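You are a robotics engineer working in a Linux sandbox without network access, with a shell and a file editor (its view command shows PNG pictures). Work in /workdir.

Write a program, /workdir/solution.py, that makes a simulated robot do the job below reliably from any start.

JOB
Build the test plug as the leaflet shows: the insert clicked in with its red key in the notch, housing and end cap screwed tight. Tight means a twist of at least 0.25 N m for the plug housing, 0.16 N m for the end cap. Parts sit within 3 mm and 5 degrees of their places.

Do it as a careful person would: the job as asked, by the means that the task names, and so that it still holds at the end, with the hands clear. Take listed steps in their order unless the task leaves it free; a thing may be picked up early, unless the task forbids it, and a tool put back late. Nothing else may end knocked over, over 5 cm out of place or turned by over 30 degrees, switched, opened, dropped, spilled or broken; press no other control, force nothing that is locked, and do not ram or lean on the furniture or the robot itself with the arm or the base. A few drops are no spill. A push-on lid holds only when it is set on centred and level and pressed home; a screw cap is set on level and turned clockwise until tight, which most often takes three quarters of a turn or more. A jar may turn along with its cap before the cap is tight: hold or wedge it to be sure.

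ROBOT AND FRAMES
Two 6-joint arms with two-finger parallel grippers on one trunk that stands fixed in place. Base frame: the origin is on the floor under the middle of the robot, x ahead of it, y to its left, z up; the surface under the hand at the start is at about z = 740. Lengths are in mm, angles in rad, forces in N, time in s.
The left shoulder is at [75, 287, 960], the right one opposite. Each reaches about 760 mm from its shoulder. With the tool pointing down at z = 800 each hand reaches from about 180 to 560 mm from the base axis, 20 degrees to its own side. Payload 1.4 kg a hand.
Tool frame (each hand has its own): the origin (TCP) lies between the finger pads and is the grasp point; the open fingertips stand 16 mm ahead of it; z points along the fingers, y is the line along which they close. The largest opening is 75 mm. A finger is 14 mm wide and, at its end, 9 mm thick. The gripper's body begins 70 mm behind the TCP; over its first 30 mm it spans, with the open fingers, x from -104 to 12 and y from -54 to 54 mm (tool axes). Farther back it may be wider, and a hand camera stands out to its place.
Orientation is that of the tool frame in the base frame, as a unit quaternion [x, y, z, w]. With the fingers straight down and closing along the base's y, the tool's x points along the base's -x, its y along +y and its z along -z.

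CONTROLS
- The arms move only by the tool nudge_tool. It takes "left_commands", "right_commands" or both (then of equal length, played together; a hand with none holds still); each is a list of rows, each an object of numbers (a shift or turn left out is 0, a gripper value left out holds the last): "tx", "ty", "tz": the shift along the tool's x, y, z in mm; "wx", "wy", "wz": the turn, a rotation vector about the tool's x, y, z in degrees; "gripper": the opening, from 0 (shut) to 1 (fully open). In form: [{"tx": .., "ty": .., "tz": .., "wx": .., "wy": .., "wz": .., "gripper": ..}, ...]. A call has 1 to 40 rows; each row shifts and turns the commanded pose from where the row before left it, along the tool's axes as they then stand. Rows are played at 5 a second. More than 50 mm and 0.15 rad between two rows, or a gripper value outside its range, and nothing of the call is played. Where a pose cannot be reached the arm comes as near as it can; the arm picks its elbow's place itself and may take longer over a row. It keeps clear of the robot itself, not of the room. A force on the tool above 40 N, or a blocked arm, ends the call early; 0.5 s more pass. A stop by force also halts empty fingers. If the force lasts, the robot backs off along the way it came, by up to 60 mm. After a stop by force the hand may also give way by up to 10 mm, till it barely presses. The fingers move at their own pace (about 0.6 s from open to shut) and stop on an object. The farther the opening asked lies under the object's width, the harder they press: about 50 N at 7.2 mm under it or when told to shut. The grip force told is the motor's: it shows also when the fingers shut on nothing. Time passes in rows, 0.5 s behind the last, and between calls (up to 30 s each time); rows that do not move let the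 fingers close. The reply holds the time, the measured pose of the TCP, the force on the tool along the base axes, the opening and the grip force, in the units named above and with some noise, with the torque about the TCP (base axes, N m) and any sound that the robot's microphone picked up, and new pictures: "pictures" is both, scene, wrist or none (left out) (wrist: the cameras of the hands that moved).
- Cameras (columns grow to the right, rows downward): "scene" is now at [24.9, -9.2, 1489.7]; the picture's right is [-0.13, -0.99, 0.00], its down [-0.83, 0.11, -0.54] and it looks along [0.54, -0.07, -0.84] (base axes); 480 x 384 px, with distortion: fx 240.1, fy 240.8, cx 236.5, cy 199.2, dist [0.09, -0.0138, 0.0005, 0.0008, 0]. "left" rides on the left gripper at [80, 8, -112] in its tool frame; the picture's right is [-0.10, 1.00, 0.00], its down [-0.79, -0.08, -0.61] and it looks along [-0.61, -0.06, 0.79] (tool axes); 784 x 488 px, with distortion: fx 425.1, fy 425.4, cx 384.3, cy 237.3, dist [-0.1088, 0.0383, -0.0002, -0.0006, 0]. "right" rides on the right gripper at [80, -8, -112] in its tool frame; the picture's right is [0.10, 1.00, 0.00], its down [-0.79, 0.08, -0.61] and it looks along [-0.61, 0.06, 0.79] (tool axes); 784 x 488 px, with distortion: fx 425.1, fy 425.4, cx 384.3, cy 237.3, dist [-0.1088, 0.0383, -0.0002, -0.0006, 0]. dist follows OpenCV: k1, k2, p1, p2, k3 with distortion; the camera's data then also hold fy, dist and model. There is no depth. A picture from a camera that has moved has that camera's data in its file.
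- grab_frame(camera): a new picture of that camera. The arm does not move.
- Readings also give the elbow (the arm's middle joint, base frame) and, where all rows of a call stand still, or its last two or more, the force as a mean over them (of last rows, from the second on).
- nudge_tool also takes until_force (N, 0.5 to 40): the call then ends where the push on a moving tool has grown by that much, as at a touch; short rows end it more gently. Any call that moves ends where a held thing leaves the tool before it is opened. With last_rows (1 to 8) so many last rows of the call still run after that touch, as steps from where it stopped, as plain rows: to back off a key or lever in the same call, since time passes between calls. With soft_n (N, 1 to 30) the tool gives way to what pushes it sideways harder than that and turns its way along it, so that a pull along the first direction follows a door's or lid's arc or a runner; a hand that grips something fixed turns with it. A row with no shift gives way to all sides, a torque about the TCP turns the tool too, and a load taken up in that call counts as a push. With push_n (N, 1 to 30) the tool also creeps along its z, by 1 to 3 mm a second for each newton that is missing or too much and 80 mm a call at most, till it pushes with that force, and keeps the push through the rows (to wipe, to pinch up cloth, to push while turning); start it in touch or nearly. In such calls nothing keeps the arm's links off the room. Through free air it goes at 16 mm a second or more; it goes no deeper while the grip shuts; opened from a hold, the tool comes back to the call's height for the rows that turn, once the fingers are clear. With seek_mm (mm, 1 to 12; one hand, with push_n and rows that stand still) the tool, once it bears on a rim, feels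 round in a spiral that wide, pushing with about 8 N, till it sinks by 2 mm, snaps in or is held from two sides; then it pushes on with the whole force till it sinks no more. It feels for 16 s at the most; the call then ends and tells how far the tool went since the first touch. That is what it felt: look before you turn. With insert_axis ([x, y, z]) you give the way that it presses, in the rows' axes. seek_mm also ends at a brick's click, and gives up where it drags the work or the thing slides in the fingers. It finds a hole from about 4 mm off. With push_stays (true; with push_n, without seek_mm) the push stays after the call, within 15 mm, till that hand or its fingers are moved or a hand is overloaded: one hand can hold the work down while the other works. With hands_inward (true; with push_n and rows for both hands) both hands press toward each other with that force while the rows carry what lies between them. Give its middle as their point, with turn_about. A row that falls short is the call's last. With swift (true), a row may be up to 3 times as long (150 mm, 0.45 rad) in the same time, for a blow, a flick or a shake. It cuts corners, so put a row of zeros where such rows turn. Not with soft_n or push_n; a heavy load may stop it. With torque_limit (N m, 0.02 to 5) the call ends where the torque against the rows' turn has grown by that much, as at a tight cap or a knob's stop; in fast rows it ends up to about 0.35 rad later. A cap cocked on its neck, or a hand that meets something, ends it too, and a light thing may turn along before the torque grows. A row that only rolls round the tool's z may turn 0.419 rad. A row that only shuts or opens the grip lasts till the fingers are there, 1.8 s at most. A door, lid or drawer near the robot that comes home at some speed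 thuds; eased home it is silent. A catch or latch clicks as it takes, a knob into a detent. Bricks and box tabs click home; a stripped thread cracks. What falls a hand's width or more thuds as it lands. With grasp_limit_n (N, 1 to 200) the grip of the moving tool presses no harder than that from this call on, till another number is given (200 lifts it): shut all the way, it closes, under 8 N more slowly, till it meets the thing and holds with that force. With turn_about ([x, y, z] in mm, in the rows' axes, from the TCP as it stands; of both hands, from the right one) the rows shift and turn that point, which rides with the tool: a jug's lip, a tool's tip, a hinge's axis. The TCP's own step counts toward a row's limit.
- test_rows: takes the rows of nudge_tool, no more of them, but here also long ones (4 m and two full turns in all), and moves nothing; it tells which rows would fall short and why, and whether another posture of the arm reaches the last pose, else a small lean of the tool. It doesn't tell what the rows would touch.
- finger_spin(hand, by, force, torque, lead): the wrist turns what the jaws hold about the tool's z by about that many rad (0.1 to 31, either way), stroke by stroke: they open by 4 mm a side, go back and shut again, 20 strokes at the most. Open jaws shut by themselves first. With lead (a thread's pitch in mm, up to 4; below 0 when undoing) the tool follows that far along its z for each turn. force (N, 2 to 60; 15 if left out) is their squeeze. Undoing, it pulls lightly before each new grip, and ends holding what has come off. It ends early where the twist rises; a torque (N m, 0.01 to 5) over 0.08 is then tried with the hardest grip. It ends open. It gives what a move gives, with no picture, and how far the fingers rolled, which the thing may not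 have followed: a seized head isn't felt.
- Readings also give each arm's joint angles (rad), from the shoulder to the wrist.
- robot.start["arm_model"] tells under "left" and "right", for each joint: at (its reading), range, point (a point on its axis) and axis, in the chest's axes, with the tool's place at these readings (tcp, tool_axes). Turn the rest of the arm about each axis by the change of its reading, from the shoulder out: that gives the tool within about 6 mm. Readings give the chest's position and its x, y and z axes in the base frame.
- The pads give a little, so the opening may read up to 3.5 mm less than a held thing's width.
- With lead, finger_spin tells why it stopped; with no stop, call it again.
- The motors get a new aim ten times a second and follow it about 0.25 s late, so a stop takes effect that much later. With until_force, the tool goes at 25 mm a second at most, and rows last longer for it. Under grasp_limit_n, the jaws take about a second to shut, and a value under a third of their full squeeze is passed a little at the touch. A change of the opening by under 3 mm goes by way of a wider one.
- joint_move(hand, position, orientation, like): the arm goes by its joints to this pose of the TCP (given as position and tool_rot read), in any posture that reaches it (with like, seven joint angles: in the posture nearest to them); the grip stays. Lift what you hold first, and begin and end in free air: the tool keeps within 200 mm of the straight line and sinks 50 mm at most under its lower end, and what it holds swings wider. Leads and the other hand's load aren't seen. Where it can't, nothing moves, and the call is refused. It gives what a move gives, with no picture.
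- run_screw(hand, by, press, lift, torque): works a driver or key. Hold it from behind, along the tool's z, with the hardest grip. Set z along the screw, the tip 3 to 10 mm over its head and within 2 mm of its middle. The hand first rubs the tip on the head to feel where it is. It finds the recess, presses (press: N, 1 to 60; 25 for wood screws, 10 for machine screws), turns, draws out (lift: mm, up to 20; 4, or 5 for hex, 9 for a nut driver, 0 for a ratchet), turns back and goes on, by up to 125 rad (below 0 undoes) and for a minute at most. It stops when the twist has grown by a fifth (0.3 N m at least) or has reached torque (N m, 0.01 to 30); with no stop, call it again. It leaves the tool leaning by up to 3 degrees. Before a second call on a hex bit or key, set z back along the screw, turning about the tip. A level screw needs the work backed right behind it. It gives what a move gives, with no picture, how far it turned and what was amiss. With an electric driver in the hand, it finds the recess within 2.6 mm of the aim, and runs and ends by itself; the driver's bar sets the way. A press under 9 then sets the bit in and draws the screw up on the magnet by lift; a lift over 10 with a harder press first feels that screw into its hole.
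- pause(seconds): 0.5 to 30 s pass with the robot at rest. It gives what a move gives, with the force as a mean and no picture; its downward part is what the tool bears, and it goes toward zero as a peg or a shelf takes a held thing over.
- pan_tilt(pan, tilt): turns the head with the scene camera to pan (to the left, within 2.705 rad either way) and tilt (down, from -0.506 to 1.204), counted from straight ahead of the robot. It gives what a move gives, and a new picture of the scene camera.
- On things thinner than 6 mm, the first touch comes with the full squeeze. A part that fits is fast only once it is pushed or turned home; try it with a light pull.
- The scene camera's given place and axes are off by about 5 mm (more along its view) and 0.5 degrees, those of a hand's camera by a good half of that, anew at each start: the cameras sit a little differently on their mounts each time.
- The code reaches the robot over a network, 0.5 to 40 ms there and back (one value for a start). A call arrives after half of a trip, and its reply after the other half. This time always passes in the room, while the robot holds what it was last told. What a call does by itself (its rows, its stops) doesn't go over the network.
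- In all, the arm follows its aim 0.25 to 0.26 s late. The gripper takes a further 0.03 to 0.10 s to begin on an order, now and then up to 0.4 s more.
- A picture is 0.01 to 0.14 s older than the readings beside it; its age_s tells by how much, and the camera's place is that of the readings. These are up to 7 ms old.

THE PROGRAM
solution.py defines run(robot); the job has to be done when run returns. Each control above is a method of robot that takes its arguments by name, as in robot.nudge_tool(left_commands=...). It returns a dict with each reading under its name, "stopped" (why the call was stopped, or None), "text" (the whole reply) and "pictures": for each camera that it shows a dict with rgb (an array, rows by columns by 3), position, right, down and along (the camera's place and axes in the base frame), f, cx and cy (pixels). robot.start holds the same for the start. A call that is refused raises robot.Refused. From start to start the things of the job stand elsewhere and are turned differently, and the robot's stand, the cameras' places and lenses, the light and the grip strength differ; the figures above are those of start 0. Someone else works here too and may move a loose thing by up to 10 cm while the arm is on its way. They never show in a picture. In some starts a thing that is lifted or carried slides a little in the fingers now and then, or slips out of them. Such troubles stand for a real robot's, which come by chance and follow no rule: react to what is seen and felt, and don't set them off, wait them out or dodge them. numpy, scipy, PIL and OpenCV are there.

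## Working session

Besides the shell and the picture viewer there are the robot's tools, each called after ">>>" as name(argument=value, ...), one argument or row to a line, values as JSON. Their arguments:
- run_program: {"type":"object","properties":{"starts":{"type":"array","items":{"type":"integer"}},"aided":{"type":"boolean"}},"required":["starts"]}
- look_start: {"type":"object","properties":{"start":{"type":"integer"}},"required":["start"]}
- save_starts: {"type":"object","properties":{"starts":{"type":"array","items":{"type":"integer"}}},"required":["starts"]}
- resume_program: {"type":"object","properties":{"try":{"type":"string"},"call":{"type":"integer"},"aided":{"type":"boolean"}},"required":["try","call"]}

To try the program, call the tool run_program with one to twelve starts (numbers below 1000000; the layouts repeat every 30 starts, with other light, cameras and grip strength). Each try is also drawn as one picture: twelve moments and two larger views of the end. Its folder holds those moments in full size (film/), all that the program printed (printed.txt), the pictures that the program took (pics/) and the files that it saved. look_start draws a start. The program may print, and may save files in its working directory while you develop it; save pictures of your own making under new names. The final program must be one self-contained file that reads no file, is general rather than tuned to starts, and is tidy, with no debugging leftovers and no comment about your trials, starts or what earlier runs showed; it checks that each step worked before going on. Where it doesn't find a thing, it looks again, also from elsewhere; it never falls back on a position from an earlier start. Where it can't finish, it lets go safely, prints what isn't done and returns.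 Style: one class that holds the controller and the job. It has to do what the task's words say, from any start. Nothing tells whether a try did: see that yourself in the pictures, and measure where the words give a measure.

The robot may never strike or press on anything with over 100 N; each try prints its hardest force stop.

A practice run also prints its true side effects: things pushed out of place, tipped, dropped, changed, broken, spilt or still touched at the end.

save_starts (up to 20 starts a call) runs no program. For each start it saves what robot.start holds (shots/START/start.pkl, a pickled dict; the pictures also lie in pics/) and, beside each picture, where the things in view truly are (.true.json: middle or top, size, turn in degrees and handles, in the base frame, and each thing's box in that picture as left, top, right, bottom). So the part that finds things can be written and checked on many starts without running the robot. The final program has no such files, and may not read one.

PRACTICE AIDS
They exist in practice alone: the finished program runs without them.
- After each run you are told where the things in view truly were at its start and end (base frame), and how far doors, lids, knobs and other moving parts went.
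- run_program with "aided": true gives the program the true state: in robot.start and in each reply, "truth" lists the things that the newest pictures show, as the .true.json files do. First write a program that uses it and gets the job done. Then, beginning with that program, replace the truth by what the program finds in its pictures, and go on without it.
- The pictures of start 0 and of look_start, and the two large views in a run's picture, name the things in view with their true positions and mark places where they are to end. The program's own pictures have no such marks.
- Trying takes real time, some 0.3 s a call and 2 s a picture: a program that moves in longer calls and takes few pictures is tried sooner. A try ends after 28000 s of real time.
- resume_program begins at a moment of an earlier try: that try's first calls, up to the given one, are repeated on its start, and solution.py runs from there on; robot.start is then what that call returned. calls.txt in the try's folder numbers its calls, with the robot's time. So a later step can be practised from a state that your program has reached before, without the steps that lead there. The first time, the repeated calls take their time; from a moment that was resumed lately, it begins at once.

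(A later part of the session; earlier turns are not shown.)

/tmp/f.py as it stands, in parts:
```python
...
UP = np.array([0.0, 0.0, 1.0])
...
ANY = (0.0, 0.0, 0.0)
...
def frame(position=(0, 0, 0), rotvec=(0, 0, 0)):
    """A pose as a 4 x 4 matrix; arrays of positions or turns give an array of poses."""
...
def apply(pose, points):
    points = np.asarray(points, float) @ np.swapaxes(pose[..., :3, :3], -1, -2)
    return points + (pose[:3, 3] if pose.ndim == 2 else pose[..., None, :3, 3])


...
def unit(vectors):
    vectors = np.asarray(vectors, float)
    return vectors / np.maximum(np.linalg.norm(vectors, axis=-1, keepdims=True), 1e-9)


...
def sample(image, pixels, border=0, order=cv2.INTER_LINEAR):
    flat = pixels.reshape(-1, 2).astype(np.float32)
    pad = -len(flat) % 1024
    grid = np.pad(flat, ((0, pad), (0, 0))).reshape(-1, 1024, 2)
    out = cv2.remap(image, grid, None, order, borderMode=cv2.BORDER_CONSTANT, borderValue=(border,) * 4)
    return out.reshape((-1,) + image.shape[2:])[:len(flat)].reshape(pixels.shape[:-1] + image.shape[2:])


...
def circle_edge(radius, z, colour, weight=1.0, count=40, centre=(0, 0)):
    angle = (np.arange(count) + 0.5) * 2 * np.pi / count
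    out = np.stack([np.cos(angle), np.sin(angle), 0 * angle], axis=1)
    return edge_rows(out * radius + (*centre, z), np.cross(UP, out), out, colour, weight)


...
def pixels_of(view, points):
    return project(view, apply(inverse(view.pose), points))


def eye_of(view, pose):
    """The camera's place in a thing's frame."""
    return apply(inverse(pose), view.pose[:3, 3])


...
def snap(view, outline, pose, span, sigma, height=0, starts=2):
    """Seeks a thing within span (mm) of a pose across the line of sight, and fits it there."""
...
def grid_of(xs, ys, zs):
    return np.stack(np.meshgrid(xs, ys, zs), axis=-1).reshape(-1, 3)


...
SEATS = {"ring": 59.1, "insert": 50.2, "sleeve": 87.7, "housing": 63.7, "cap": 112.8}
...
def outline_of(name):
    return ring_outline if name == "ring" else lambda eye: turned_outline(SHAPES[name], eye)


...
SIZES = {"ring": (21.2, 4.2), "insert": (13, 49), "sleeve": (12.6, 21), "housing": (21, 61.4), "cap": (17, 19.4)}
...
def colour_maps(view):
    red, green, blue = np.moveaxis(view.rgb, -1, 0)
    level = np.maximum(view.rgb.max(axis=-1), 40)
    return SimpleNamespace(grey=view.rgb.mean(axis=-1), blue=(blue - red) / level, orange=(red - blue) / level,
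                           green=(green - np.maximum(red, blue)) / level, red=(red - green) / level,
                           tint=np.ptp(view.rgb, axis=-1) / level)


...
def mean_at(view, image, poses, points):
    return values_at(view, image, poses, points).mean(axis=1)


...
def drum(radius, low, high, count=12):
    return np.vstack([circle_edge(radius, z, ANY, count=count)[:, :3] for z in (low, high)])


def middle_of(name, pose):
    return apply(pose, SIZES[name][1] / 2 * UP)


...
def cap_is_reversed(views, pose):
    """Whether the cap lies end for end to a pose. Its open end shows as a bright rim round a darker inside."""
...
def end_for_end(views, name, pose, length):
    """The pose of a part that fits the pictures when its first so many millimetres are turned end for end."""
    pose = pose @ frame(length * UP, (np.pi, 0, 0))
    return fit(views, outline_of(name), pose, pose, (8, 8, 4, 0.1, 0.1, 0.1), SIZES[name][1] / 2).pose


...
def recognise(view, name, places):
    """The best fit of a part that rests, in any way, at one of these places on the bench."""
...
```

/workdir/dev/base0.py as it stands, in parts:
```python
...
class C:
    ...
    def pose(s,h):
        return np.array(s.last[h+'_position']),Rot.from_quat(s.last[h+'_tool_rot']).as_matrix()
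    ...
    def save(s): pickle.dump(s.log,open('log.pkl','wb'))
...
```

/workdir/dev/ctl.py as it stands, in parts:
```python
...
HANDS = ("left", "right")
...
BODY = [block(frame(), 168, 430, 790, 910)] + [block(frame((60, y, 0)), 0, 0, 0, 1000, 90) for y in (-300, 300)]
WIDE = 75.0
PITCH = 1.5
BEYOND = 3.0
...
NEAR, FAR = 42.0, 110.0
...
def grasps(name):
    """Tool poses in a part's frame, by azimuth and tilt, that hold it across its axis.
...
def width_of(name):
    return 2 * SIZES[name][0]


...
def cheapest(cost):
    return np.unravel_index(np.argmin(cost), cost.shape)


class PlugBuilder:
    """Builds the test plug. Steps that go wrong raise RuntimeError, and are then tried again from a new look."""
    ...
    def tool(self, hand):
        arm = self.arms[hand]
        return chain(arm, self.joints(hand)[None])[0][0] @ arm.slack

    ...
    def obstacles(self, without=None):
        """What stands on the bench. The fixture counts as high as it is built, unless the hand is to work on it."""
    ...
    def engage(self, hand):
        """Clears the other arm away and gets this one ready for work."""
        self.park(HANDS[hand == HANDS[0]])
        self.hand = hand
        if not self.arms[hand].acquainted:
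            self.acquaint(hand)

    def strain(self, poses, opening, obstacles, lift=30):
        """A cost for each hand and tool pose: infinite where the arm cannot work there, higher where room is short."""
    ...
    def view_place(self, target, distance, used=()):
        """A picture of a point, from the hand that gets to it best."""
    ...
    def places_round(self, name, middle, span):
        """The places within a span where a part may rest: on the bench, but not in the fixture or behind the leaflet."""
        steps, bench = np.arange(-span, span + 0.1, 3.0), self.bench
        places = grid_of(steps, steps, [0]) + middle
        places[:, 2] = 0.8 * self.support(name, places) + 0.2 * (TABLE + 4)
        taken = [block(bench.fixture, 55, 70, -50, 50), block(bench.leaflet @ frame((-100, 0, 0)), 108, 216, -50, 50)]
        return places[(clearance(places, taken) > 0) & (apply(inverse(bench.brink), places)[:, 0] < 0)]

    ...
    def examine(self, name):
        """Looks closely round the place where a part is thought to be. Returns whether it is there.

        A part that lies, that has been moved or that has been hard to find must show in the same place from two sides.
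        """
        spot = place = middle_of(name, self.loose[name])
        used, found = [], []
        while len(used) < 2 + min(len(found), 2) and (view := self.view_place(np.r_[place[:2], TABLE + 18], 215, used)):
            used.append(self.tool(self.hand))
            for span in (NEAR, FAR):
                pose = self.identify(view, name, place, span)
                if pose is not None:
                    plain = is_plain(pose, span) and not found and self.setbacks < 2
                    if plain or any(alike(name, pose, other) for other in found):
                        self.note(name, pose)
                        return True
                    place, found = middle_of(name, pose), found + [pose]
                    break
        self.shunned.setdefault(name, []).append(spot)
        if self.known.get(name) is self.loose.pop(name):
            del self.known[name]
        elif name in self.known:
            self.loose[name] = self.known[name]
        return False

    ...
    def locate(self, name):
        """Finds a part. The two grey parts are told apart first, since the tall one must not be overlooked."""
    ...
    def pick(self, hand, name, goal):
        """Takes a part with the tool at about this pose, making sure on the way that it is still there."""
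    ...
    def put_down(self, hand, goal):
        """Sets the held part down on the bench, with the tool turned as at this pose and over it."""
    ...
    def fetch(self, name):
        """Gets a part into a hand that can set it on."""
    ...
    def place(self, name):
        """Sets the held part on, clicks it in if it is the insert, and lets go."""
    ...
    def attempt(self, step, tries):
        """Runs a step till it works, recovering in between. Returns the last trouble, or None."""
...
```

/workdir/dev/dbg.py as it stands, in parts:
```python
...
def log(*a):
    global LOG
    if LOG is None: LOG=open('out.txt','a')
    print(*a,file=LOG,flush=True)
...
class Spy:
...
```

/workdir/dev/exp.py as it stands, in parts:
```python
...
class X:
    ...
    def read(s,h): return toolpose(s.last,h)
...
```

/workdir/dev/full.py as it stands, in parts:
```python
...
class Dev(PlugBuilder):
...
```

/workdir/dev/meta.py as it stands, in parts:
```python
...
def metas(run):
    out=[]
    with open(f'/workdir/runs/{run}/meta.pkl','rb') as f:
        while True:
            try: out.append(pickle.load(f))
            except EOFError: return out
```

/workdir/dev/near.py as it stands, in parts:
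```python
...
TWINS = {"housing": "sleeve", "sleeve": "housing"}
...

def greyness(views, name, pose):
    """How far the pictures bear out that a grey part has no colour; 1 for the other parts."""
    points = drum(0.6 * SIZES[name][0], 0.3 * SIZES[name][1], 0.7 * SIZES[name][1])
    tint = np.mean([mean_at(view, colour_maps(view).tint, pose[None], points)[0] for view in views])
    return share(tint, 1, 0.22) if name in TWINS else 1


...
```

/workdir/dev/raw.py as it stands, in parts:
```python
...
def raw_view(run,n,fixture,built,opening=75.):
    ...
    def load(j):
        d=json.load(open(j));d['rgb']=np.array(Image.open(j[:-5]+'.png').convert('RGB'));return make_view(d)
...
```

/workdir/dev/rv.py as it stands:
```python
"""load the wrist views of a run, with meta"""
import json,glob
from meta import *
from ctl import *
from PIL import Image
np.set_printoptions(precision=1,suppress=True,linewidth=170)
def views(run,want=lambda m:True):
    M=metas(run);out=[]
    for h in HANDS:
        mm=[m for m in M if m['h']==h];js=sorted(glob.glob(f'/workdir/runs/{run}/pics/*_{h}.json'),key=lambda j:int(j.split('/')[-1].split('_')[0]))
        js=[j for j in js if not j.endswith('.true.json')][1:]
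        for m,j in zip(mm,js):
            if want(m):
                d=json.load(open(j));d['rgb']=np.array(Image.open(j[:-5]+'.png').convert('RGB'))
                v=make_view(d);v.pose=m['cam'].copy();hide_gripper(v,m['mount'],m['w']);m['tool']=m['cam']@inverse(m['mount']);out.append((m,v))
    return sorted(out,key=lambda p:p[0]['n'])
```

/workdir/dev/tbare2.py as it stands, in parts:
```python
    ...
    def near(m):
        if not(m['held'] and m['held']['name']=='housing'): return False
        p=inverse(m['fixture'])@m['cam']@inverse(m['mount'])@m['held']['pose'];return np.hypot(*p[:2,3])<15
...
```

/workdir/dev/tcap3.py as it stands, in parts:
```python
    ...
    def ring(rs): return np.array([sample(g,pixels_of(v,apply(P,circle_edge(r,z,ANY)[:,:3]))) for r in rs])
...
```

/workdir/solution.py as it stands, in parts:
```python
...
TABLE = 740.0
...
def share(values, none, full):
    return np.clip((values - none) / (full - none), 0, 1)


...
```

View /workdir/view/a.png

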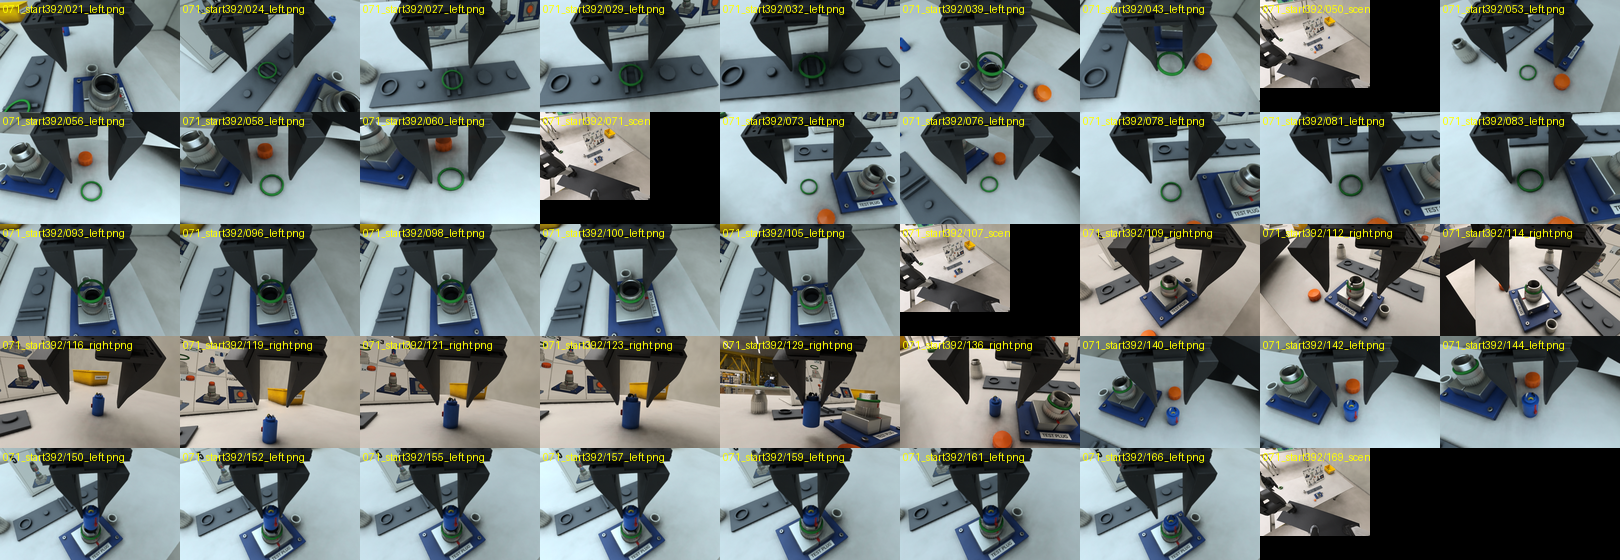

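View /workdir/view/b.png

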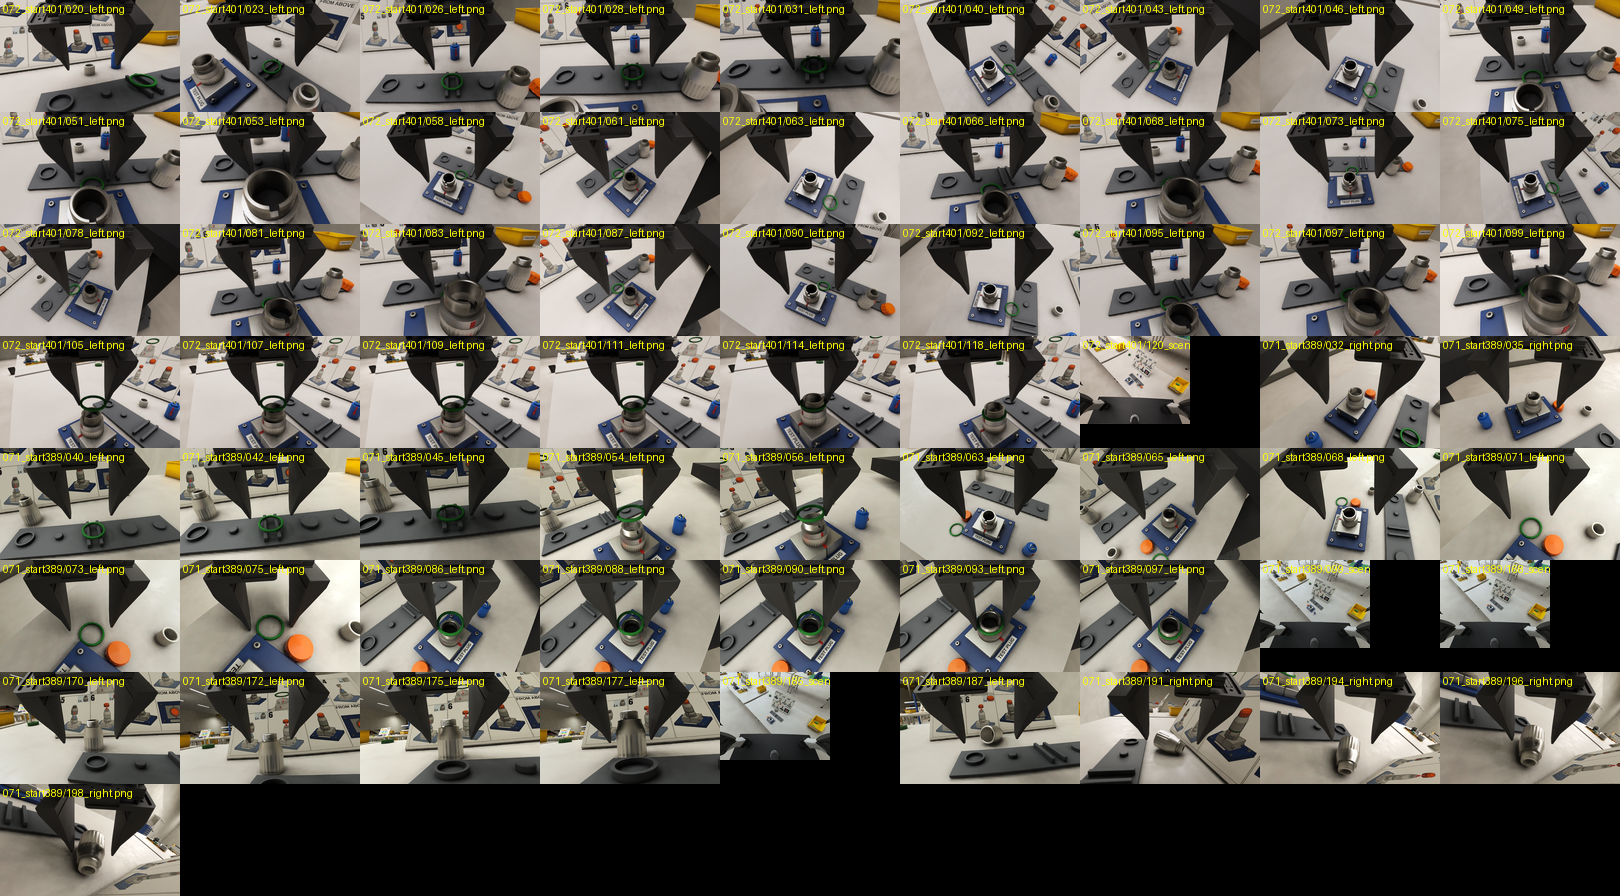

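```bash
cd /workdir && cp dev/ctl.py dev/ctl_v10.py && cp dev/near.py dev/near_v10.py && cat dev/full.py | head -120; cat dev/meta.py; grep -n "trace(" dev/ctl.py; ls runs | cut -d_ -f1 | uniq -c | tail -25
```

```text
from dbg import *
from ctl import *
from shape import draw
np.set_printoptions(precision=1,suppress=True,linewidth=170)
def lean(P): return np.degrees(P[:2,2])
class Dev(PlugBuilder):
    last=None;line_='';seen={}
    def trace(s,tag,view,x,outline=None):
        n=s.robot.n
        if view is not None:
            if view.rgb is not s.last: s.last=view.rgb;s.im=None
            if outline: fits=[(x.pose,outline)];s.line_+=' f%.2f/%.2f'%(x.score,x.share)
            else:
                fits=[(r.pose,outline_of(k)) for k,r in x.items()]
                if tag=='held': s.line_+=''.join(' h%.2f/%.2f'%(r.score,r.share) for r in x.values())
                else:
                    log(n,tag,s.hand[0],*['%s %.2f/%.2f %s %s'%(k[0],r.score,r.share,r.pose[:3,3],lean(r.pose)) for k,r in x.items()],s.line_);s.line_=''
            for P,ol in fits: s.im=draw(view,P,ol(apply(inverse(P),view.pose[:3,3])),s.im,2)
            if s.im is not None: cv2.imwrite('ov%03d.jpg'%n,s.im[::-1,::-1,::-1],[cv2.IMWRITE_JPEG_QUALITY,80])
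        elif tag=='measure':
            log(n,'   at',x[:3,3],lean(x),'spin %.1f'%np.degrees(bearing(x[:3,0])) if s.held and s.held.name=='insert' else '',s.line_,'G',s.held.pose[:3,3] if s.held else '');s.line_=''
        elif tag=='survey':
            name,views,r=x;t=s.robot.truth.get(name) or s.seen.get(name);P=inverse(s.bench.fixture)@r.pose
            log(n,'survey',name,'m %.2f s %.2f/%.2f'%(r.merit,r.score,r.share),'rel',P[:3,3],'mid',middle_of(name,r.pose),'tilt %.0f'%np.degrees(np.arccos(np.clip(P[2,2],-1,1))),'TRUE',t and (t['centre'],t['tilt']),s.line_);s.line_=''
            pickle.dump(dict(name=name,views=[dict(vars(v),rgb=v.rgb.astype(np.float16)) for v in views],fixture=s.bench.fixture,built=s.built_but(name),truth=t,pose=r.pose),open('sv%03d.pkl'%n,'wb'))
            ims=[]
            for v in views:
                im=draw(v,r.pose,outline_of(name)(eye_of(v,r.pose)),None,1);u=pixels_of(v,apply(s.bench.fixture,50*UP)).astype(int)
                ims.append(np.pad(im,((200,200),(200,200),(0,0)))[u[1]+30:u[1]+370,u[0]+20:u[0]+380][::-1,::-1,::-1])
            cv2.imwrite('sv%03d.jpg'%n,np.hstack(ims))
        elif tag=='plan': log(n,tag,x[0],'%.1f'%x[1],x[2],'az %.0f tilt %.0f'%x[3:5],'' if x[5] is None else ('PUT',x[5][:3,3]))
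        else: log(n,tag,*(np.round(a,2).tolist() if isinstance(a,(float,np.floating,list)) else a for a in (x if isinstance(x,tuple) else (x,))))
    def look(s,hand):
        v=super().look(hand);arm=s.arms[hand];s.seen=dict(s.seen,**s.robot.truth)
        with open('meta.pkl','ab') as f: pickle.dump(dict(n=s.robot.n,h=hand,cam=v.pose,mount=arm.mount,w=s.opening(hand),held=s.held and dict(vars(s.held)),fixture=s.bench.fixture,built=dict(s.built),truth=s.robot.truth,known=dict(s.known)),f)
        return v
    def keep(s,tag):
        d={k:v for k,v in vars(s).items() if k not in('robot','last','im','reading')};pickle.dump((s.robot.n,d),open(f'state_{tag}.pkl','wb'))
    def survey(s,name):
        s.seen={};return super().survey(name)
    def install(s):
        name=s.todo[0]
        log('==',name,'call',s.robot.n,'t %.0f'%s.reading['t'],'setbacks',s.setbacks)
        if not s.setbacks: s.keep(name)
        super().install()
    def screw(s,name):
        s.keep(name+'_screw');log('== screw call',s.robot.n,'t %.0f'%s.reading['t']);super().screw(name)
def run(robot):
    t=time.time();b=Dev(Spy(robot))
    try: b.build()
    except Exception: log(traceback.format_exc());print('CRASH')
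    log('END t %.0f real %.0f'%(b.reading['t'],time.time()-t))
def resumed(robot,run_dir,tag):
    n,d=pickle.load(open(f'/workdir/runs/{run_dir}/state_{tag}.pkl','rb'));b=Dev.__new__(Dev);vars(b).update(d);b.robot=Spy(robot,n);b.reading=robot.start;return b
import pickle
def metas(run):
    out=[]
    with open(f'/workdir/runs/{run}/meta.pkl','rb') as f:
        while True:
            try: out.append(pickle.load(f))
            except EOFError: return out
454:        self.trace("fixture", view, best, outline)
531:        self.trace("examine", view, {name: result})
534:            self.trace("twin", view, {twin: other})
540:                self.trace("again", view, {name: result})
629:        self.trace("plan", None, (name, cost, HANDS[hand], np.degrees(AZIMUTHS[azimuth]), np.degrees(TILTS[tilt]), put))
666:            self.trace("pick " + name, view, {name: result})
750:        self.trace("held", view, {held.name: result})
876:        self.trace("stroke", None, (HANDS[best[0]], best, steps[best]))
894:                self.trace("torque", None, (np.degrees(turned()), self.reading[hand + "_moment"]))
913:            self.trace("turned", None, (np.degrees(angle), np.degrees(total + angle), self.reading[hand + "_moment"]))
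945:        self.trace("inspect", view, {name: result})
946:        self.trace("measure", None, inverse(self.bench.fixture) @ result.pose)
959:        self.trace("survey", None, (name, views, result))
1050:                self.trace("ERROR", None, trouble)
1065:    def trace(self, *args):
      4 048
      1 049
      2 050
      1 051
     10 052
      1 053
     12 054
      1 055
      1 056
     12 057
     12 058
     12 059
     12 060
     12 061
     12 062
     12 063
     12 064
      8 065
     12 066
     12 067
     12 068
     12 069
     12 070
      9 071
      9 072
```

```bash
cd /workdir && cat > dev/tcol.py <<'E'
from raw import *
import pickle,os
from multiprocessing import Pool
def value(views,name,pose):
    pts=drum(0.6*SIZES[name][0],0.3*SIZES[name][1],0.7*SIZES[name][1]);kind={'insert':'blue','cap':'orange'}[name]
    return np.mean([mean_at(v,getattr(colour_maps(v),kind),pose[None],pts)[0] for v in views])
def one(run):
    out=[]
    try: M=metas(run)
    except Exception: return out
    want={}
    for a,b in zip(M,M[1:]):
        for n in ('cap','insert'):
            if n in b['known'] and (n not in a['known'] or np.abs(b['known'][n]-a['known'][n]).max()>3) and n in a['truth']:
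                if np.linalg.norm(middle_of(n,b['known'][n])-a['truth'][n]['centre'])<15: want[a['n']]=(n,b['known'][n])
    for m,v in views(run,lambda m:m['n'] in want):
        n,P=want[m['n']];r=snap(v,outline_of(n),P,5,(4,4,4,.05,.05,.05),SIZES[n][1]/2)
        out.append(('ex',n,run,m['n'],value([v],n,r.pose),r.merit))
    for f in glob.glob(f'/workdir/runs/{run}/sv*.pkl'):
        d=pickle.load(open(f,'rb'))
        if d['name'] in('cap','insert') and d['truth'] and np.linalg.norm(middle_of(d['name'],d['pose'])-d['truth']['centre'])<15:
            vs=[SimpleNamespace(**dict(v,rgb=v['rgb'].astype(np.float32))) for v in d['views']]
            out.append(('sv',d['name'],run,f[-7:-4],value(vs,d['name'],d['pose']),0))
    return out
runs=[os.path.basename(r) for r in sorted(glob.glob('/workdir/runs/0[56]*')) if os.path.exists(r+'/meta.pkl')]
with Pool(4) as p: R=sum(p.map(one,runs),[])
for k in('ex','sv'):
    for n in('cap','insert'):
        r=sorted([x for x in R if x[:2]==(k,n)],key=lambda x:x[4]);print(k,n,len(r),[(x[2],x[3],round(float(x[4]),2),round(float(x[5]),2)) for x in r[:5]],'median',r and r[len(r)//2][4])
S=pickle.load(open('/workdir/dev/scenes.pkl','rb'));B,F,Lf,K=S[4];st=pickle.load(open('/workdir/shots/4/start.pkl','rb'))
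b=PlugBuilder(SimpleNamespace(start=st));b.bench=SimpleNamespace(board=B,fixture=F,leaflet=Lf,brink=K,shift=np.zeros(3),first=F)
b.built={n:SEATS[n] for n in ('ring','insert','sleeve','housing')}
for n in (220,224,262):
    v,r=raw_view('072_start394',n,frame((318.3,-35.4,742.8),UP*np.radians(135)),b.built)
    for span in (NEAR,FAR):
        res=recognise(v,'cap',b.places_round('cap',np.array([256,-138,750.]),span));print(n,span,middle_of('cap',res.pose),'%.2f %.2f'%(res.merit,value([v],'cap',res.pose)))
E
time python3 dev/tcol.py
```

```text
ex cap 113 [('064_start250', 225, 0.74, 0.84), ('065_start259', 255, 0.74, 0.82), ('052_start146', 248, 0.75, 0.83), ('054_start158', 273, 0.75, 0.79), ('061_start238', 476, 0.75, 0.84)] median 0.86303836
ex insert 144 [('052_start128', 60, 0.0, -0.0), ('058_start188', 67, 0.0, -0.0), ('064_start248', 62, 0.0, -0.0), ('061_start240', 69, 0.4, 0.81), ('052_start143', 46, 0.45, 0.82)] median 0.7175331
sv cap 2 [('050_start114', '661', 0.9, 0.0), ('050_start114', '683', 0.9, 0.0)] median 0.9034636
sv insert 7 [('050_start114', '130', 0.29, 0.0), ('052_start140', '103', 0.56, 0.0), ('052_start140', '249', 0.58, 0.0), ('061_start238', '318', 0.62, 0.0), ('060_start233', '111', 0.63, 0.0)] median 0.6170469
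220 42.0 [ 297.42 -180.14  758.73] 0.40 -0.05
220 110.0 [ 275.83 -200.42  757.84] 0.40 -0.04
224 42.0 [270.68 -93.75 756.78] 0.52 -0.01
224 110.0 [167.26 -98.05 758.4 ] 0.76 0.95
262 42.0 [ 301.85 -185.21  759.26] 0.36 -0.01
262 110.0 [171.8  -88.95 750.43] 0.77 0.91
real	1m27.729s
user	2m34.494s
sys	0m4.318s
```

```bash
cd /workdir && python3 - <<'E'
def edit(p,pairs):
    s=open(p).read()
    for a,b,n in pairs:
        assert s.count(a)==n,(a,s.count(a)); s=s.replace(a,b)
    open(p,'w').write(s)
edit('/workdir/dev/near.py',[('''def greyness(views, name, pose):
    """How far the pictures bear out that a grey part has no colour; 1 for the other parts."""
    points = drum(0.6 * SIZES[name][0], 0.3 * SIZES[name][1], 0.7 * SIZES[name][1])
    tint = np.mean([mean_at(view, colour_maps(view).tint, pose[None], points)[0] for view in views])
    return share(tint, 1, 0.22) if name in TWINS else 1
''','''def colour_match(views, name, pose):
    """How far the pictures bear out a part's colour, or that a grey part has none; 1 for the thin ring."""
    if name == "ring":
        return 1
    points = drum(0.6 * SIZES[name][0], 0.3 * SIZES[name][1], 0.7 * SIZES[name][1])
    kind = {"insert": "blue", "cap": "orange"}.get(name, "tint")
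    value = np.mean([mean_at(view, getattr(colour_maps(view), kind), pose[None], points)[0] for view in views])
    return share(value, 1, 0.22) if name in TWINS else share(value, -0.2, 0.2)
''',1),('greyness(','colour_match(',2)])
edit('/workdir/dev/ctl.py',[('''        used, found = [], []
        while len(used) < 2 + min(len(found), 2) and (view := self.view_place(np.r_[place[:2], TABLE + 18], 215, used)):
            used.append(self.tool(self.hand))
''','''        used, found = [], []
        while len(used) < 2 + min(len(found), 2):
            view = self.view_place(np.array([max(place[0], CLEAR_OF_BODY), place[1], TABLE + 18]), 215, used)
            if not view:
                break
            used.append(self.tool(self.hand))
''',1),('WIDE = 75.0\n','CLEAR_OF_BODY = 220.0\nWIDE = 75.0\n',1)])
E
grep -n "greyness" dev/*.py | grep -v "_v[0-9]\|safety" ; cat > dev/x_beam.py <<'E'
from full import *
def run(robot):
    b=Dev(Spy(robot));t=time.time()
    try:
        b.attempt(b.find_bench,2);b.locate('cap');old=b.known['cap'].copy();log('cap at',old[:3,3])
        poses=old@grasps('cap');op=width_of('cap')+16
        take=b.strain(poses,op,b.obstacles('cap'),15);best=None
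        for x in (188,192,196,200,205):
            new=frame((x,old[1,3]+(35 if old[1,3]>-200 else 0),TABLE))@grasps('cap');put=b.strain(new,op,b.obstacles('cap'),15)
            c=take.min(axis=1)+put.min(axis=1)
            if np.isfinite(c.min()): break
        h,k=cheapest(c);hand=HANDS[h];b.engage(hand)
        b.pick(hand,'cap',poses[np.argmin(take[h,:,k]),k]);b.put_down(hand,new[np.argmin(put[h,:,k]),k]);log('put at',x,b.robot.truth.get('cap'))
        b.loose['cap']=b.known['cap']=old
        log('== fetch',b.robot.n);print(b.attempt(lambda:b.fetch('cap'),5),'held',b.held and b.held.name,'setbacks',b.setbacks)
        b.attempt(b.leave,3)
    except Exception: log(traceback.format_exc());print('CRASH')
    log('END t %.0f real %.0f'%(b.reading['t'],time.time()-t))
E
printf "import sys; sys.path.insert(0,'/workdir/dev')\nfrom x_beam import run\n" > solution.py
```

```text
dev/e11.py:14:n.between('def recognise(view, name, place, span):','def plug_drums','''def greyness(views, name, pose):
dev/e11.py:35:            fits[-1].merit *= (1 if fits[-1].pose[2, 2] > 0.8 else 0.87) * greyness([view], name, fits[-1].pose)
dev/e11.py:42:n.rep('result.merit *= min(1, 0.35 + counts[0] / counts[1]) * (1 - sunk)','result.merit *= min(1, 0.35 + counts[0] / counts[1]) * (1 - sunk) * greyness(views, name, result.pose)')
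dev/e17.py:58:e.between('    leans = [(0, 1), (0.28, 8)','\n\ndef greyness','''    leans = [(0, 1), (0.28, 8), (np.pi / 2, 24)]
dev/e18.py:12:e.between('    radius, height = SIZES[name]\n    leans = [(0, 1)','\n\ndef greyness','''    own = {"ring": [(0.7, 16), (1.15, 24)], "cap": [(np.pi, 1)], "housing": [(np.pi / 2 + 0.22, 24), (np.pi, 1)]}
dev/t303.py:9:    print(n,'f %.2f/%.2f'%(f.score,f.share),'m %.2f s %.2f/%.2f g %.2f'%(r.merit,r.score,r.share,greyness([v],'housing',r.pose)),middle_of('housing',r.pose),r.pose[:3,2]*10,flush=True)
```

>>> run_program(
  starts=[4,25,6],
  aided=true,
)

```text
start 4: the program ran to its end; ended at 184 s after 36 calls; force stops 1, the hardest at 42 N; side effects: plug rest is still touched; picture: runs/073_start4/film.png
truly, at the start (base frame, mm): sealing ring middle [417.0, -134.0, 757.0], turned -135.0 degrees; spacer sleeve middle [230.0, -269.0, 751.0], turned 107.0 degrees; contact insert middle [508.0, -74.0, 771.0], turned -124.0 degrees; plug housing middle [514.0, 127.0, 771.0], turned -123.0 degrees; end cap middle [256.0, -138.0, 750.0], turned 90.0 degrees; peg board middle [417.0, -134.0, 747.0], turned -135.0 degrees; leaflet middle [640.0, -201.0, 873.0], turned -140.0 degrees
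truly, at the end (base frame, mm): sealing ring middle [417.0, -134.0, 757.0], turned -135.0 degrees; spacer sleeve middle [192.0, -213.0, 751.0], turned 105.0 degrees; contact insert middle [508.0, -74.0, 771.0], turned -124.0 degrees; plug housing middle [514.0, 127.0, 771.0], turned -123.0 degrees; end cap middle [256.0, -138.0, 750.0], turned 90.0 degrees; peg board middle [417.0, -134.0, 747.0], turned -135.0 degrees; leaflet middle [640.0, -201.0, 873.0], turned -140.0 degrees
CRASH

start 25: the program ran to its end; ended at 91 s after 25 calls; force stops 0; side effects: none; picture: runs/073_start25/film.png
truly, at the start (base frame, mm): sealing ring middle [488.0, -134.0, 757.0], turned -135.0 degrees; spacer sleeve middle [309.0, -195.0, 751.0], turned -48.0 degrees; contact insert middle [324.0, -83.0, 765.0], turned 142.0 degrees; plug housing middle [465.0, -243.0, 774.0], turned 58.0 degrees; end cap middle [216.0, -229.0, 750.0], turned -32.0 degrees; leaflet middle [584.0, -371.0, 873.0], turned -125.0 degrees; peg board middle [488.0, -134.0, 747.0], turned -135.0 degrees; bench bin middle [318.0, -757.0, 782.0], turned -135.0 degrees
truly, at the end (base frame, mm): spacer sleeve middle [309.0, -195.0, 751.0], turned -48.0 degrees; contact insert middle [324.0, -83.0, 765.0], turned 142.0 degrees; end cap middle [216.0, -229.0, 750.0], turned -32.0 degrees; peg board middle [488.0, -134.0, 747.0], turned -135.0 degrees; leaflet middle [584.0, -371.0, 873.0], turned -125.0 degrees; terminal block middle [286.0, -721.0, 753.0], turned -140.0 degrees; bench bin middle [318.0, -757.0, 782.0], turned -135.0 degrees; terminal block middle [350.0, -793.0, 753.0], turned -130.0 degrees
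CRASH

start 6: the program ran to its end; ended at 234 s after 81 calls; force stops 0; side effects: none; picture: runs/073_start6/film.png
truly, at the start (base frame, mm): sealing ring middle [523.0, -99.0, 757.0], turned -135.0 degrees; spacer sleeve middle [309.0, -125.0, 751.0], turned 2.0 degrees; contact insert middle [622.0, 151.0, 765.0], turned 102.0 degrees; plug housing middle [518.0, 97.0, 771.0], turned 45.0 degrees; end cap middle [273.0, -199.0, 750.0], turned -71.0 degrees; peg board middle [523.0, -99.0, 747.0], turned -135.0 degrees
truly, at the end (base frame, mm): sealing ring middle [523.0, -99.0, 757.0], turned -135.0 degrees; spacer sleeve middle [309.0, -125.0, 751.0], turned 2.0 degrees; contact insert middle [622.0, 151.0, 765.0], turned 102.0 degrees; plug housing middle [518.0, 97.0, 771.0], turned 45.0 degrees; end cap middle [364.0, -107.0, 750.0], turned -162.0 degrees; terminal block middle [322.0, -685.0, 753.0], turned -140.0 degrees; bench bin middle [354.0, -721.0, 782.0], turned -135.0 degrees; terminal block middle [386.0, -757.0, 753.0], turned -130.0 degrees
None held cap setbacks 0
```

```bash
cd /workdir && for s in 4 25 6; do echo "--- $s"; tail -32 runs/073_start$s/out.txt | cut -c1-260; done
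```

```text
--- 4
23 twin r h 0.48/1.00 [ 267.3 -225.8  759.6] [-55.9 -12.5] 
23 examine r s 0.79/0.91 [ 189.5 -218.5  740.4] [0.4 1. ] 
23 twin r h 0.64/0.86 [ 292.9 -237.5  771.4] [ 37.9 -40.1] 
26 examine l s 0.82/1.00 [ 185.9 -218.4  744.4] [1.4 1.6] 
26 twin l h 0.61/1.00 [ 183.8 -263.5  740.5] [-4.4 -4.8] 
28 examine l c 0.83/1.00 [ 253.9 -144.2  740.8] [0.2 1.4] 
cap at [ 253.9 -144.2  740. ]
31 pick cap r c 0.79/1.00 [ 255.7 -143.5  738.7] [0.5 0.4] 
33 pick cap r c 0.82/1.00 [ 255.9 -143.4  738.5] [0.3 0.4] 
35 pick cap r c 0.86/1.00 [ 255.4 -142.2  737.7] [0.8 0.3] 
   ! 36 ['stopped in row 5 (right hand): the force on the tool passed its limit at 42 N (the readings are from after the stop); the commanded pose is now the measured one']
Traceback (most recent call last):
  File "/workdir/dev/x_beam.py", line 13, in run
    b.pick(hand,'cap',poses[np.argmin(take[h,:,k]),k]);b.put_down(hand,new[np.argmin(put[h,:,k]),k]);log('put at',x,b.robot.truth.get('cap'))
    ~~~~~~^^^^^^^^^^^^^^^^^^^^^^^^^^^^^^^^^^^^^^^^^^^^
  File "/workdir/dev/ctl.py", line 677, in pick
    self.settle(hand, goal)
    ~~~~~~~~~~~^^^^^^^^^^^^
  File "/workdir/dev/ctl.py", line 226, in settle
    self.glide(hand, nearer, 3)
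    ~~~~~~~~~~^^^^^^^^^^^^^^^^^
  File "/workdir/dev/ctl.py", line 200, in glide
    self.follow(hand, path, pace, 0.8)
    ~~~~~~~~~~~^^^^^^^^^^^^^^^^^^^^^^^
  File "/workdir/dev/ctl.py", line 185, in follow
    self.send(hand, rows + [{}] * rest, **options)
    ~~~~~~~~~^^^^^^^^^^^^^^^^^^^^^^^^^^^^^^^^^^^^^
  File "/workdir/dev/ctl.py", line 178, in send
    raise RuntimeError(f"the {hand} arm was stopped: {self.reading['stopped']}")
RuntimeError: the right arm was stopped: stopped in row 5 (right hand): the force on the tool passed its limit at 42 N (the readings are from after the stop); the commanded pose is now the measured one

END t 184 real 179
--- 25
12 examine r h 0.86/1.00 [ 467.2 -240.   742.5] [ 5.9 -5.8]  f0.82/1.00 f0.80/0.94 f0.77/0.94
12 twin r s 0.57/1.00 [ 467.7 -201.   748.3] [16.8 -8.6] 
14 examine r s 0.75/1.00 [ 314.2 -194.3  738.5] [ 0.2 -0.1] 
14 twin r h 0.59/0.86 [ 334.7 -161.7  771.5] [ 38.9 -37.4] 
23 examine l c 0.77/1.00 [ 213.  -230.5  762.1] [-0.2  1.2]  f0.82/0.94 f0.79/0.98 f0.82/1.00
25 examine l c 0.72/1.00 [ 216.1 -227.6  762.5] [1.3 1.7] 
cap at [ 216.1 -227.6  761. ]
Traceback (most recent call last):
  File "/workdir/dev/x_beam.py", line 13, in run
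    b.pick(hand,'cap',poses[np.argmin(take[h,:,k]),k]);b.put_down(hand,new[np.argmin(put[h,:,k]),k]);log('put at',x,b.robot.truth.get('cap'))
    ~~~~~~^^^^^^^^^^^^^^^^^^^^^^^^^^^^^^^^^^^^^^^^^^^^
  File "/workdir/dev/ctl.py", line 666, in pick
    self.travel_to(hand, raised(goal, 12) @ frame((0, 0, -35)), width_of(name) + 16)
    ~~~~~~~~~~~~~~^^^^^^^^^^^^^^^^^^^^^^^^^^^^^^^^^^^^^^^^^^^^^^^^^^^^^^^^^^^^^^^^^^
  File "/workdir/dev/ctl.py", line 318, in travel_to
    raise RuntimeError(f"the {hand} arm does not reach")
RuntimeError: the left arm does not reach

END t 91 real 89
--- 6
12 examine l h 0.81/1.00 [527.8  98.7 739.7] [ 0.5 -0. ]  f0.78/1.00 f0.79/0.97 f0.85/1.00
12 twin l s 0.53/1.00 [555.4  81.4 754.9] [ 8.1 56.7] 
14 examine l s 0.67/1.00 [ 314.8 -127.9  742.1] [0.5 0.6] 
14 twin l h 0.38/0.89 [ 284.2 -139.   747.6] [9.6 6.5] 
16 examine l c 0.80/1.00 [ 278.7 -203.1  740.1] [-0.3  1.1] 
cap at [ 278.7 -203.1  740. ]
25 pick cap r c 0.78/1.00 [ 274.4 -201.1  739.8] [ 0.7 -0. ]  f0.75/1.00 f0.81/0.91 f0.86/0.96
27 pick cap r c 0.74/1.00 [ 274.4 -199.9  740.6] [0.6 0. ] 
29 pick cap r c 0.78/1.00 [ 274.7 -200.   740.2] [-0.2  0.2] 
put at 188 {'name': 'end cap', 'centre': [185.0, -203.0, 769.0], 'size': [34.0, 34.0, 20.0], 'yaw': -86.0, 'tilt': 1, 'foot_top_z': [758.0, 780.0]}
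== fetch 41
45 examine l c 0.84/1.00 [ 181.8 -207.6  740.9] [0.6 0.1]  h0.82/0.79
45 plan cap 12.7 right az 0 tilt -38 ('PUT', array([ 371.2, -112.4,  759.8]))
48 pick cap r c 0.81/1.00 [ 185.2 -202.3  740.5] [0.9 0.1] 
50 pick cap r c 0.81/1.00 [ 185.8 -202.2  740.7] [0.8 0.3] 
52 pick cap r c 0.82/1.00 [ 185.7 -202.   740.6] [0.2 0.6] 
67 examine r c 0.81/1.00 [ 369.4 -105.4  738.3] [-0.4  0.3]  h0.89/0.70
67 plan cap 0.4 right az 135 tilt 0 
69 pick cap r c 0.83/1.00 [ 369.1 -104.1  738.5] [ 0.7 -0.4] 
71 pick cap r c 0.79/1.00 [ 368.9 -104.1  738.5] [ 0.6 -0.3] 
73 pick cap r c 0.74/1.00 [ 369.2 -103.9  739.1] [ 0.2 -0.1] 
END t 234 real 195
```

```bash
cd /workdir && python3 - <<'E'
import sys; sys.path.insert(0,'/workdir/dev')
from rv import *
for m,v in views('073_start25',lambda m:m['n'] in (23,25)):
    print(m['n'],m['truth'].get('cap'))
    P=frame((216,-229,740)); r=snap(v,outline_of('cap'),P,8,(4,4,4,.05,.05,.05),10)
    circles=np.array([circle_edge(radius,19.4,ANY)[:,:3] for radius in (6,8,10,13.5,14.5)])
    grey=sample(v.rgb.mean(axis=-1),pixels_of(v,apply(r.pose,circles)))+1
    print(r.merit,r.pose[:3,3],cap_is_reversed([v],r.pose),np.median(grey[:3].mean(axis=0)/grey[3:].max(axis=0)))
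E
grep -h "examine . c\|plan cap" runs/0[56]*_start{145,175,205,235,265,115}/out.txt 2>/dev/null | head -20; rm -f view/a.png; python3 - <<'E'
from PIL import Image
ims=[Image.open(f'/workdir/runs/073_start25/ov{n:03d}.jpg') for n in (23,25)]
print(ims[0].size);W=Image.new('RGB',(1568,488))
for i,im in enumerate(ims): W.paste(im.resize((784,488)),(784*i,0))
W.save('/workdir/view/a.png')
E
```

```text
23 {'name': 'end cap', 'centre': [216.0, -229.0, 750.0], 'size': [34.0, 34.0, 20.0], 'yaw': -32.0, 'tilt': 0, 'foot_top_z': [740.0, 760.0]}
0.7499322527370224 [ 212.3 -231.3  742.9] True 0.8448428
25 {'name': 'end cap', 'centre': [216.0, -229.0, 750.0], 'size': [34.0, 34.0, 20.0], 'yaw': -32.0, 'tilt': 0, 'foot_top_z': [740.0, 760.0]}
0.708690351776967 [ 214.1 -229.2  742.5] True 0.8396174
177 examine l c 0.73/1.00 [ 210.3 -231.4  743.1] [-0.3 -1.1]  f0.40/0.96 f0.78/1.00 f0.81/1.00 f0.74/1.00
177 plan cap 8.9 right az 0 tilt -35 ('PUT', array([ 297.6, -107.4,  760.2]))
197 examine r c 0.81/1.00 [ 298.3 -101.5  737.1] [-0.3 -0.7]  h0.90/0.70
197 plan cap 0.0 left az 255 tilt 0 
169 examine l c 0.79/1.00 [ 213.4 -231.4  742.5] [ 0.  -0.9]  f0.82/0.96 f0.83/0.98 f0.82/1.00
169 plan cap 7.7 right az 45 tilt -34 ('PUT', array([ 312.8, -123.2,  760.3]))
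186 examine r c 0.82/1.00 [ 314.3 -118.1  737.1] [-0.8  0. ]  h0.87/0.67
186 plan cap 0.0 right az 345 tilt 0 
179 examine l c 0.76/1.00 [ 213.2 -228.5  741.8] [-1.7 -0.7]  f0.37/0.93 f0.80/1.00 f0.82/1.00 f0.79/1.00
179 plan cap 7.7 right az 30 tilt -34 ('PUT', array([ 312.6, -122.1,  760.3]))
198 examine r c 0.83/1.00 [ 310.6 -117.3  737.5] [-0.5  0.2]  h0.90/0.66
198 plan cap 0.0 right az 345 tilt 0 
23 examine l c 0.75/1.00 [ 211.4 -232.1  741.6] [ 0.2 -0.1]  f0.89/0.94 f0.82/1.00 f0.84/1.00
23 plan cap 26.4 right az 195 tilt 145 ('PUT', array([397.5, 103.5, 762.7]))
48 examine r c 0.79/1.00 [412.2 123.4 757.5] [-40.1 -41. ]  h0.46/0.78
48 plan cap 8.2 left az 0 tilt 50 ('PUT', array([403.6, 115.1, 758.4]))
70 examine l c 0.72/1.00 [403.4 103.2 756.1] [ 0.8 -0.6]  h0.71/0.68
70 plan cap 23.0 left az 330 tilt 145 ('PUT', array([536.7,  53.6, 762.7]))
92 examine l c 0.77/1.00 [539.6  49.9 751.1] [  0.9 -57.3]  h0.75/0.79
92 plan cap 8.4 left az 180 tilt -40 ('PUT', array([464.9,  68.3, 759.7]))
(1568, 976)
```

View /workdir/view/a.png

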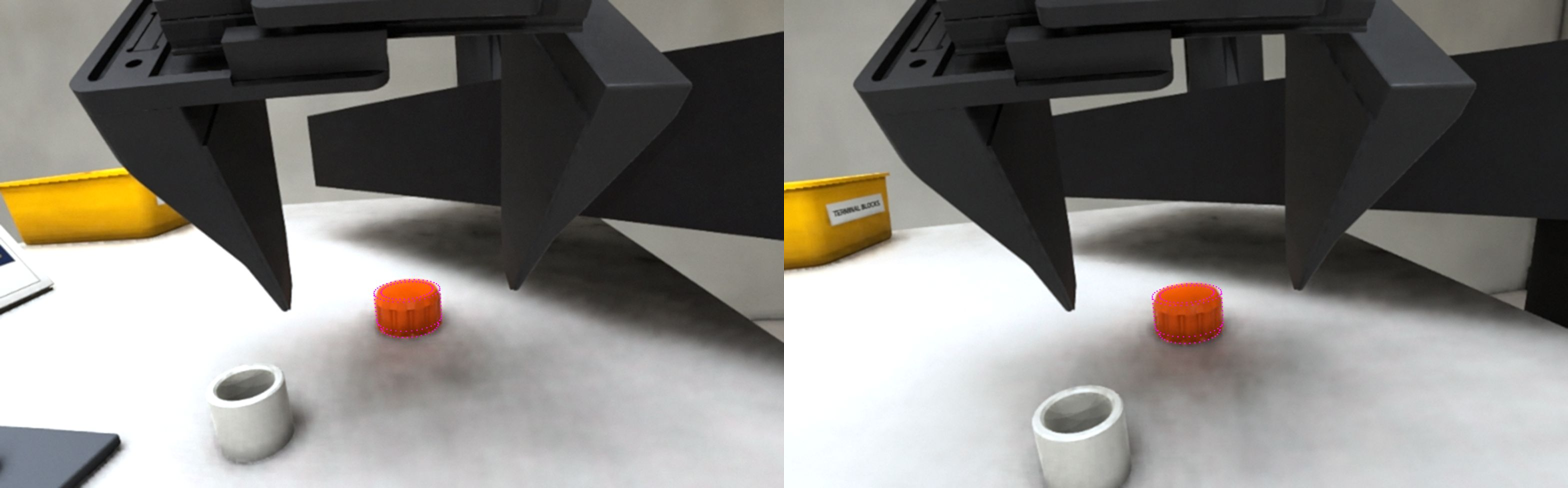

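```bash
cd /workdir && cat > dev/tcap.py <<'E'
"""collects crops of the cap with true facing"""
from rv import *
import pickle,os
from multiprocessing import Pool
def one(run):
    out=[]
    try: M=metas(run)
    except Exception: return out
    def want(m):
        t=m['truth'].get('cap')
        return t and not (m['held'] and m['held']['name']=='cap') and 'cap' not in m['built'] and m['w']>70 and t['centre'][2]<765 and np.linalg.norm(m['cam'][:3,3]-t['centre'])<300 and ('cap' in m['known'] or 'housing' in m['built'] or run<'052' or run>'070')
    for m,v in views(run,want):
        t=m['truth']['cap'];c=np.array(t['centre'],float);u=pixels_of(v,c)
        if not(150<u[0]<630 and 60<u[1]<420) or v.hidden[int(u[1]),int(u[0])]: continue
        if not (t['tilt']<20 or t['tilt']>160): continue
        res=recognise(v,'cap',c*(1,1,0)+(0,0,c[2]-10)+grid_of(np.arange(-15,16,3.),np.arange(-15,16,3.),[0]))
        if res.merit<.5: continue
        for flip in (0,1):
            pass
        out.append(dict(run=run,n=m['n'],tilt=t['tilt'],pose=res.pose,merit=res.merit,view=dict(vars(v),rgb=v.rgb.astype(np.float16))))
    return out
if __name__=='__main__':
    runs=[os.path.basename(r) for r in sorted(glob.glob('/workdir/runs/0[4567]*')) if os.path.exists(r+'/meta.pkl') and os.path.basename(r)>'046']
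    with Pool(4) as p: R=sum(p.map(one,runs,1),[])
    pickle.dump(R,open('/tmp/caps.pkl','wb'));print(len(R),sum(r['tilt']>90 for r in R))
    print([(r['run'],r['n'],r['tilt']) for r in R if (r['pose'][2,2]<0)!=(r['tilt']>90)])
E
nproc; time timeout 560 python3 dev/tcap.py
```

```text
2
149 9
[('073_start25', 23, 0), ('073_start25', 25, 0)]
real	2m46.819s
user	5m21.652s
sys	0m5.320s
```

```bash
cd /workdir && cat > dev/tcap2.py <<'E'
from rv import *
import pickle
R=pickle.load(open('/tmp/caps.pkl','rb'));rows=[]
for r in R:
    v=SimpleNamespace(**dict(r['view'],rgb=r['view']['rgb'].astype(np.float32)));pose=r['pose'];H=19.4
    out=[]
    for P in (pose,end_for_end([v],'cap',pose,H)):
        f=unit(eye_of(v,P)-H/2*UP)[2];end=H*(f>0)
        circles=np.array([circle_edge(radius,end,ANY)[:,:3] for radius in (6,8,10,13.5,14.5)]);px=pixels_of(v,apply(P,circles))
        grey=sample(v.rgb.mean(axis=-1),px)+1
        red=sample(v.rgb[...,0]-v.rgb[...,2],px).clip(0)+1
        on=sample(colour_maps(v).orange,px)>.6
        g2=np.where(on,grey,0)
        out.append((np.median(grey[:3].mean(axis=0)/grey[3:].max(axis=0)),np.median(red[:3].mean(axis=0)/red[3:].max(axis=0)),np.median(grey[:3].mean(axis=0)/np.maximum(g2[3:].max(axis=0),1))))
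    rows.append((r['tilt']>90,r['run'],r['n'],abs(f),np.array(out)))
for k,name in enumerate(('grey','red-blue','masked')):
    up=sorted((round(float(x[4][:,k].min()),2),x[1],x[2],round(float(x[3]),2)) for x in rows if not x[0]);dn=sorted(round(float(x[4][:,k].max()),2) for x in rows if x[0])
    print(name,'upright lowest',up[:6],'\n   reversed',dn)
print([(x[1],x[2],round(float(x[3]),2)) for x in rows if x[0]])
E
python3 dev/tcap2.py
```

```text
grey upright lowest [(0.83, '073_start25', 25, 0.36), (0.85, '073_start25', 23, 0.36), (0.87, '057_start161', 224, 0.97), (0.89, '066_start265', 179, 0.37), (0.91, '050_start114', 432, 0.77), (0.91, '052_start145', 177, 0.5)] 
   reversed [0.37, 0.39, 0.4, 0.4, 0.41, 0.42, 0.49, 0.71, 0.79]
red-blue upright lowest [(0.86, '057_start167', 182, 0.37), (0.86, '057_start167', 212, 0.39), (0.87, '057_start167', 206, 0.39), (0.88, '057_start167', 176, 0.36), (0.88, '057_start167', 188, 0.38), (0.88, '057_start167', 194, 0.39)] 
   reversed [0.58, 0.61, 0.61, 0.61, 0.62, 0.7, 0.71, 0.97, 0.99]
masked upright lowest [(0.88, '057_start161', 224, 0.97), (0.91, '050_start114', 432, 0.77), (0.91, '073_start25', 23, 0.36), (0.91, '073_start25', 25, 0.36), (0.92, '052_start145', 177, 0.5), (0.92, '064_start325', 187, 0.38)] 
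   reversed [0.37, 0.39, 0.4, 0.4, 0.42, 0.5, 0.6, 0.8, 0.93]
[('050_start114', 698, 0.83), ('050_start114', 895, 0.79), ('050_start114', 1104, 0.88), ('051_start115', 70, 0.88), ('051_start115', 112, 0.88), ('051_start115', 121, 0.51), ('051_start115', 144, 0.87), ('051_start115', 187, 0.88), ('051_start115', 250, 0.61)]
```

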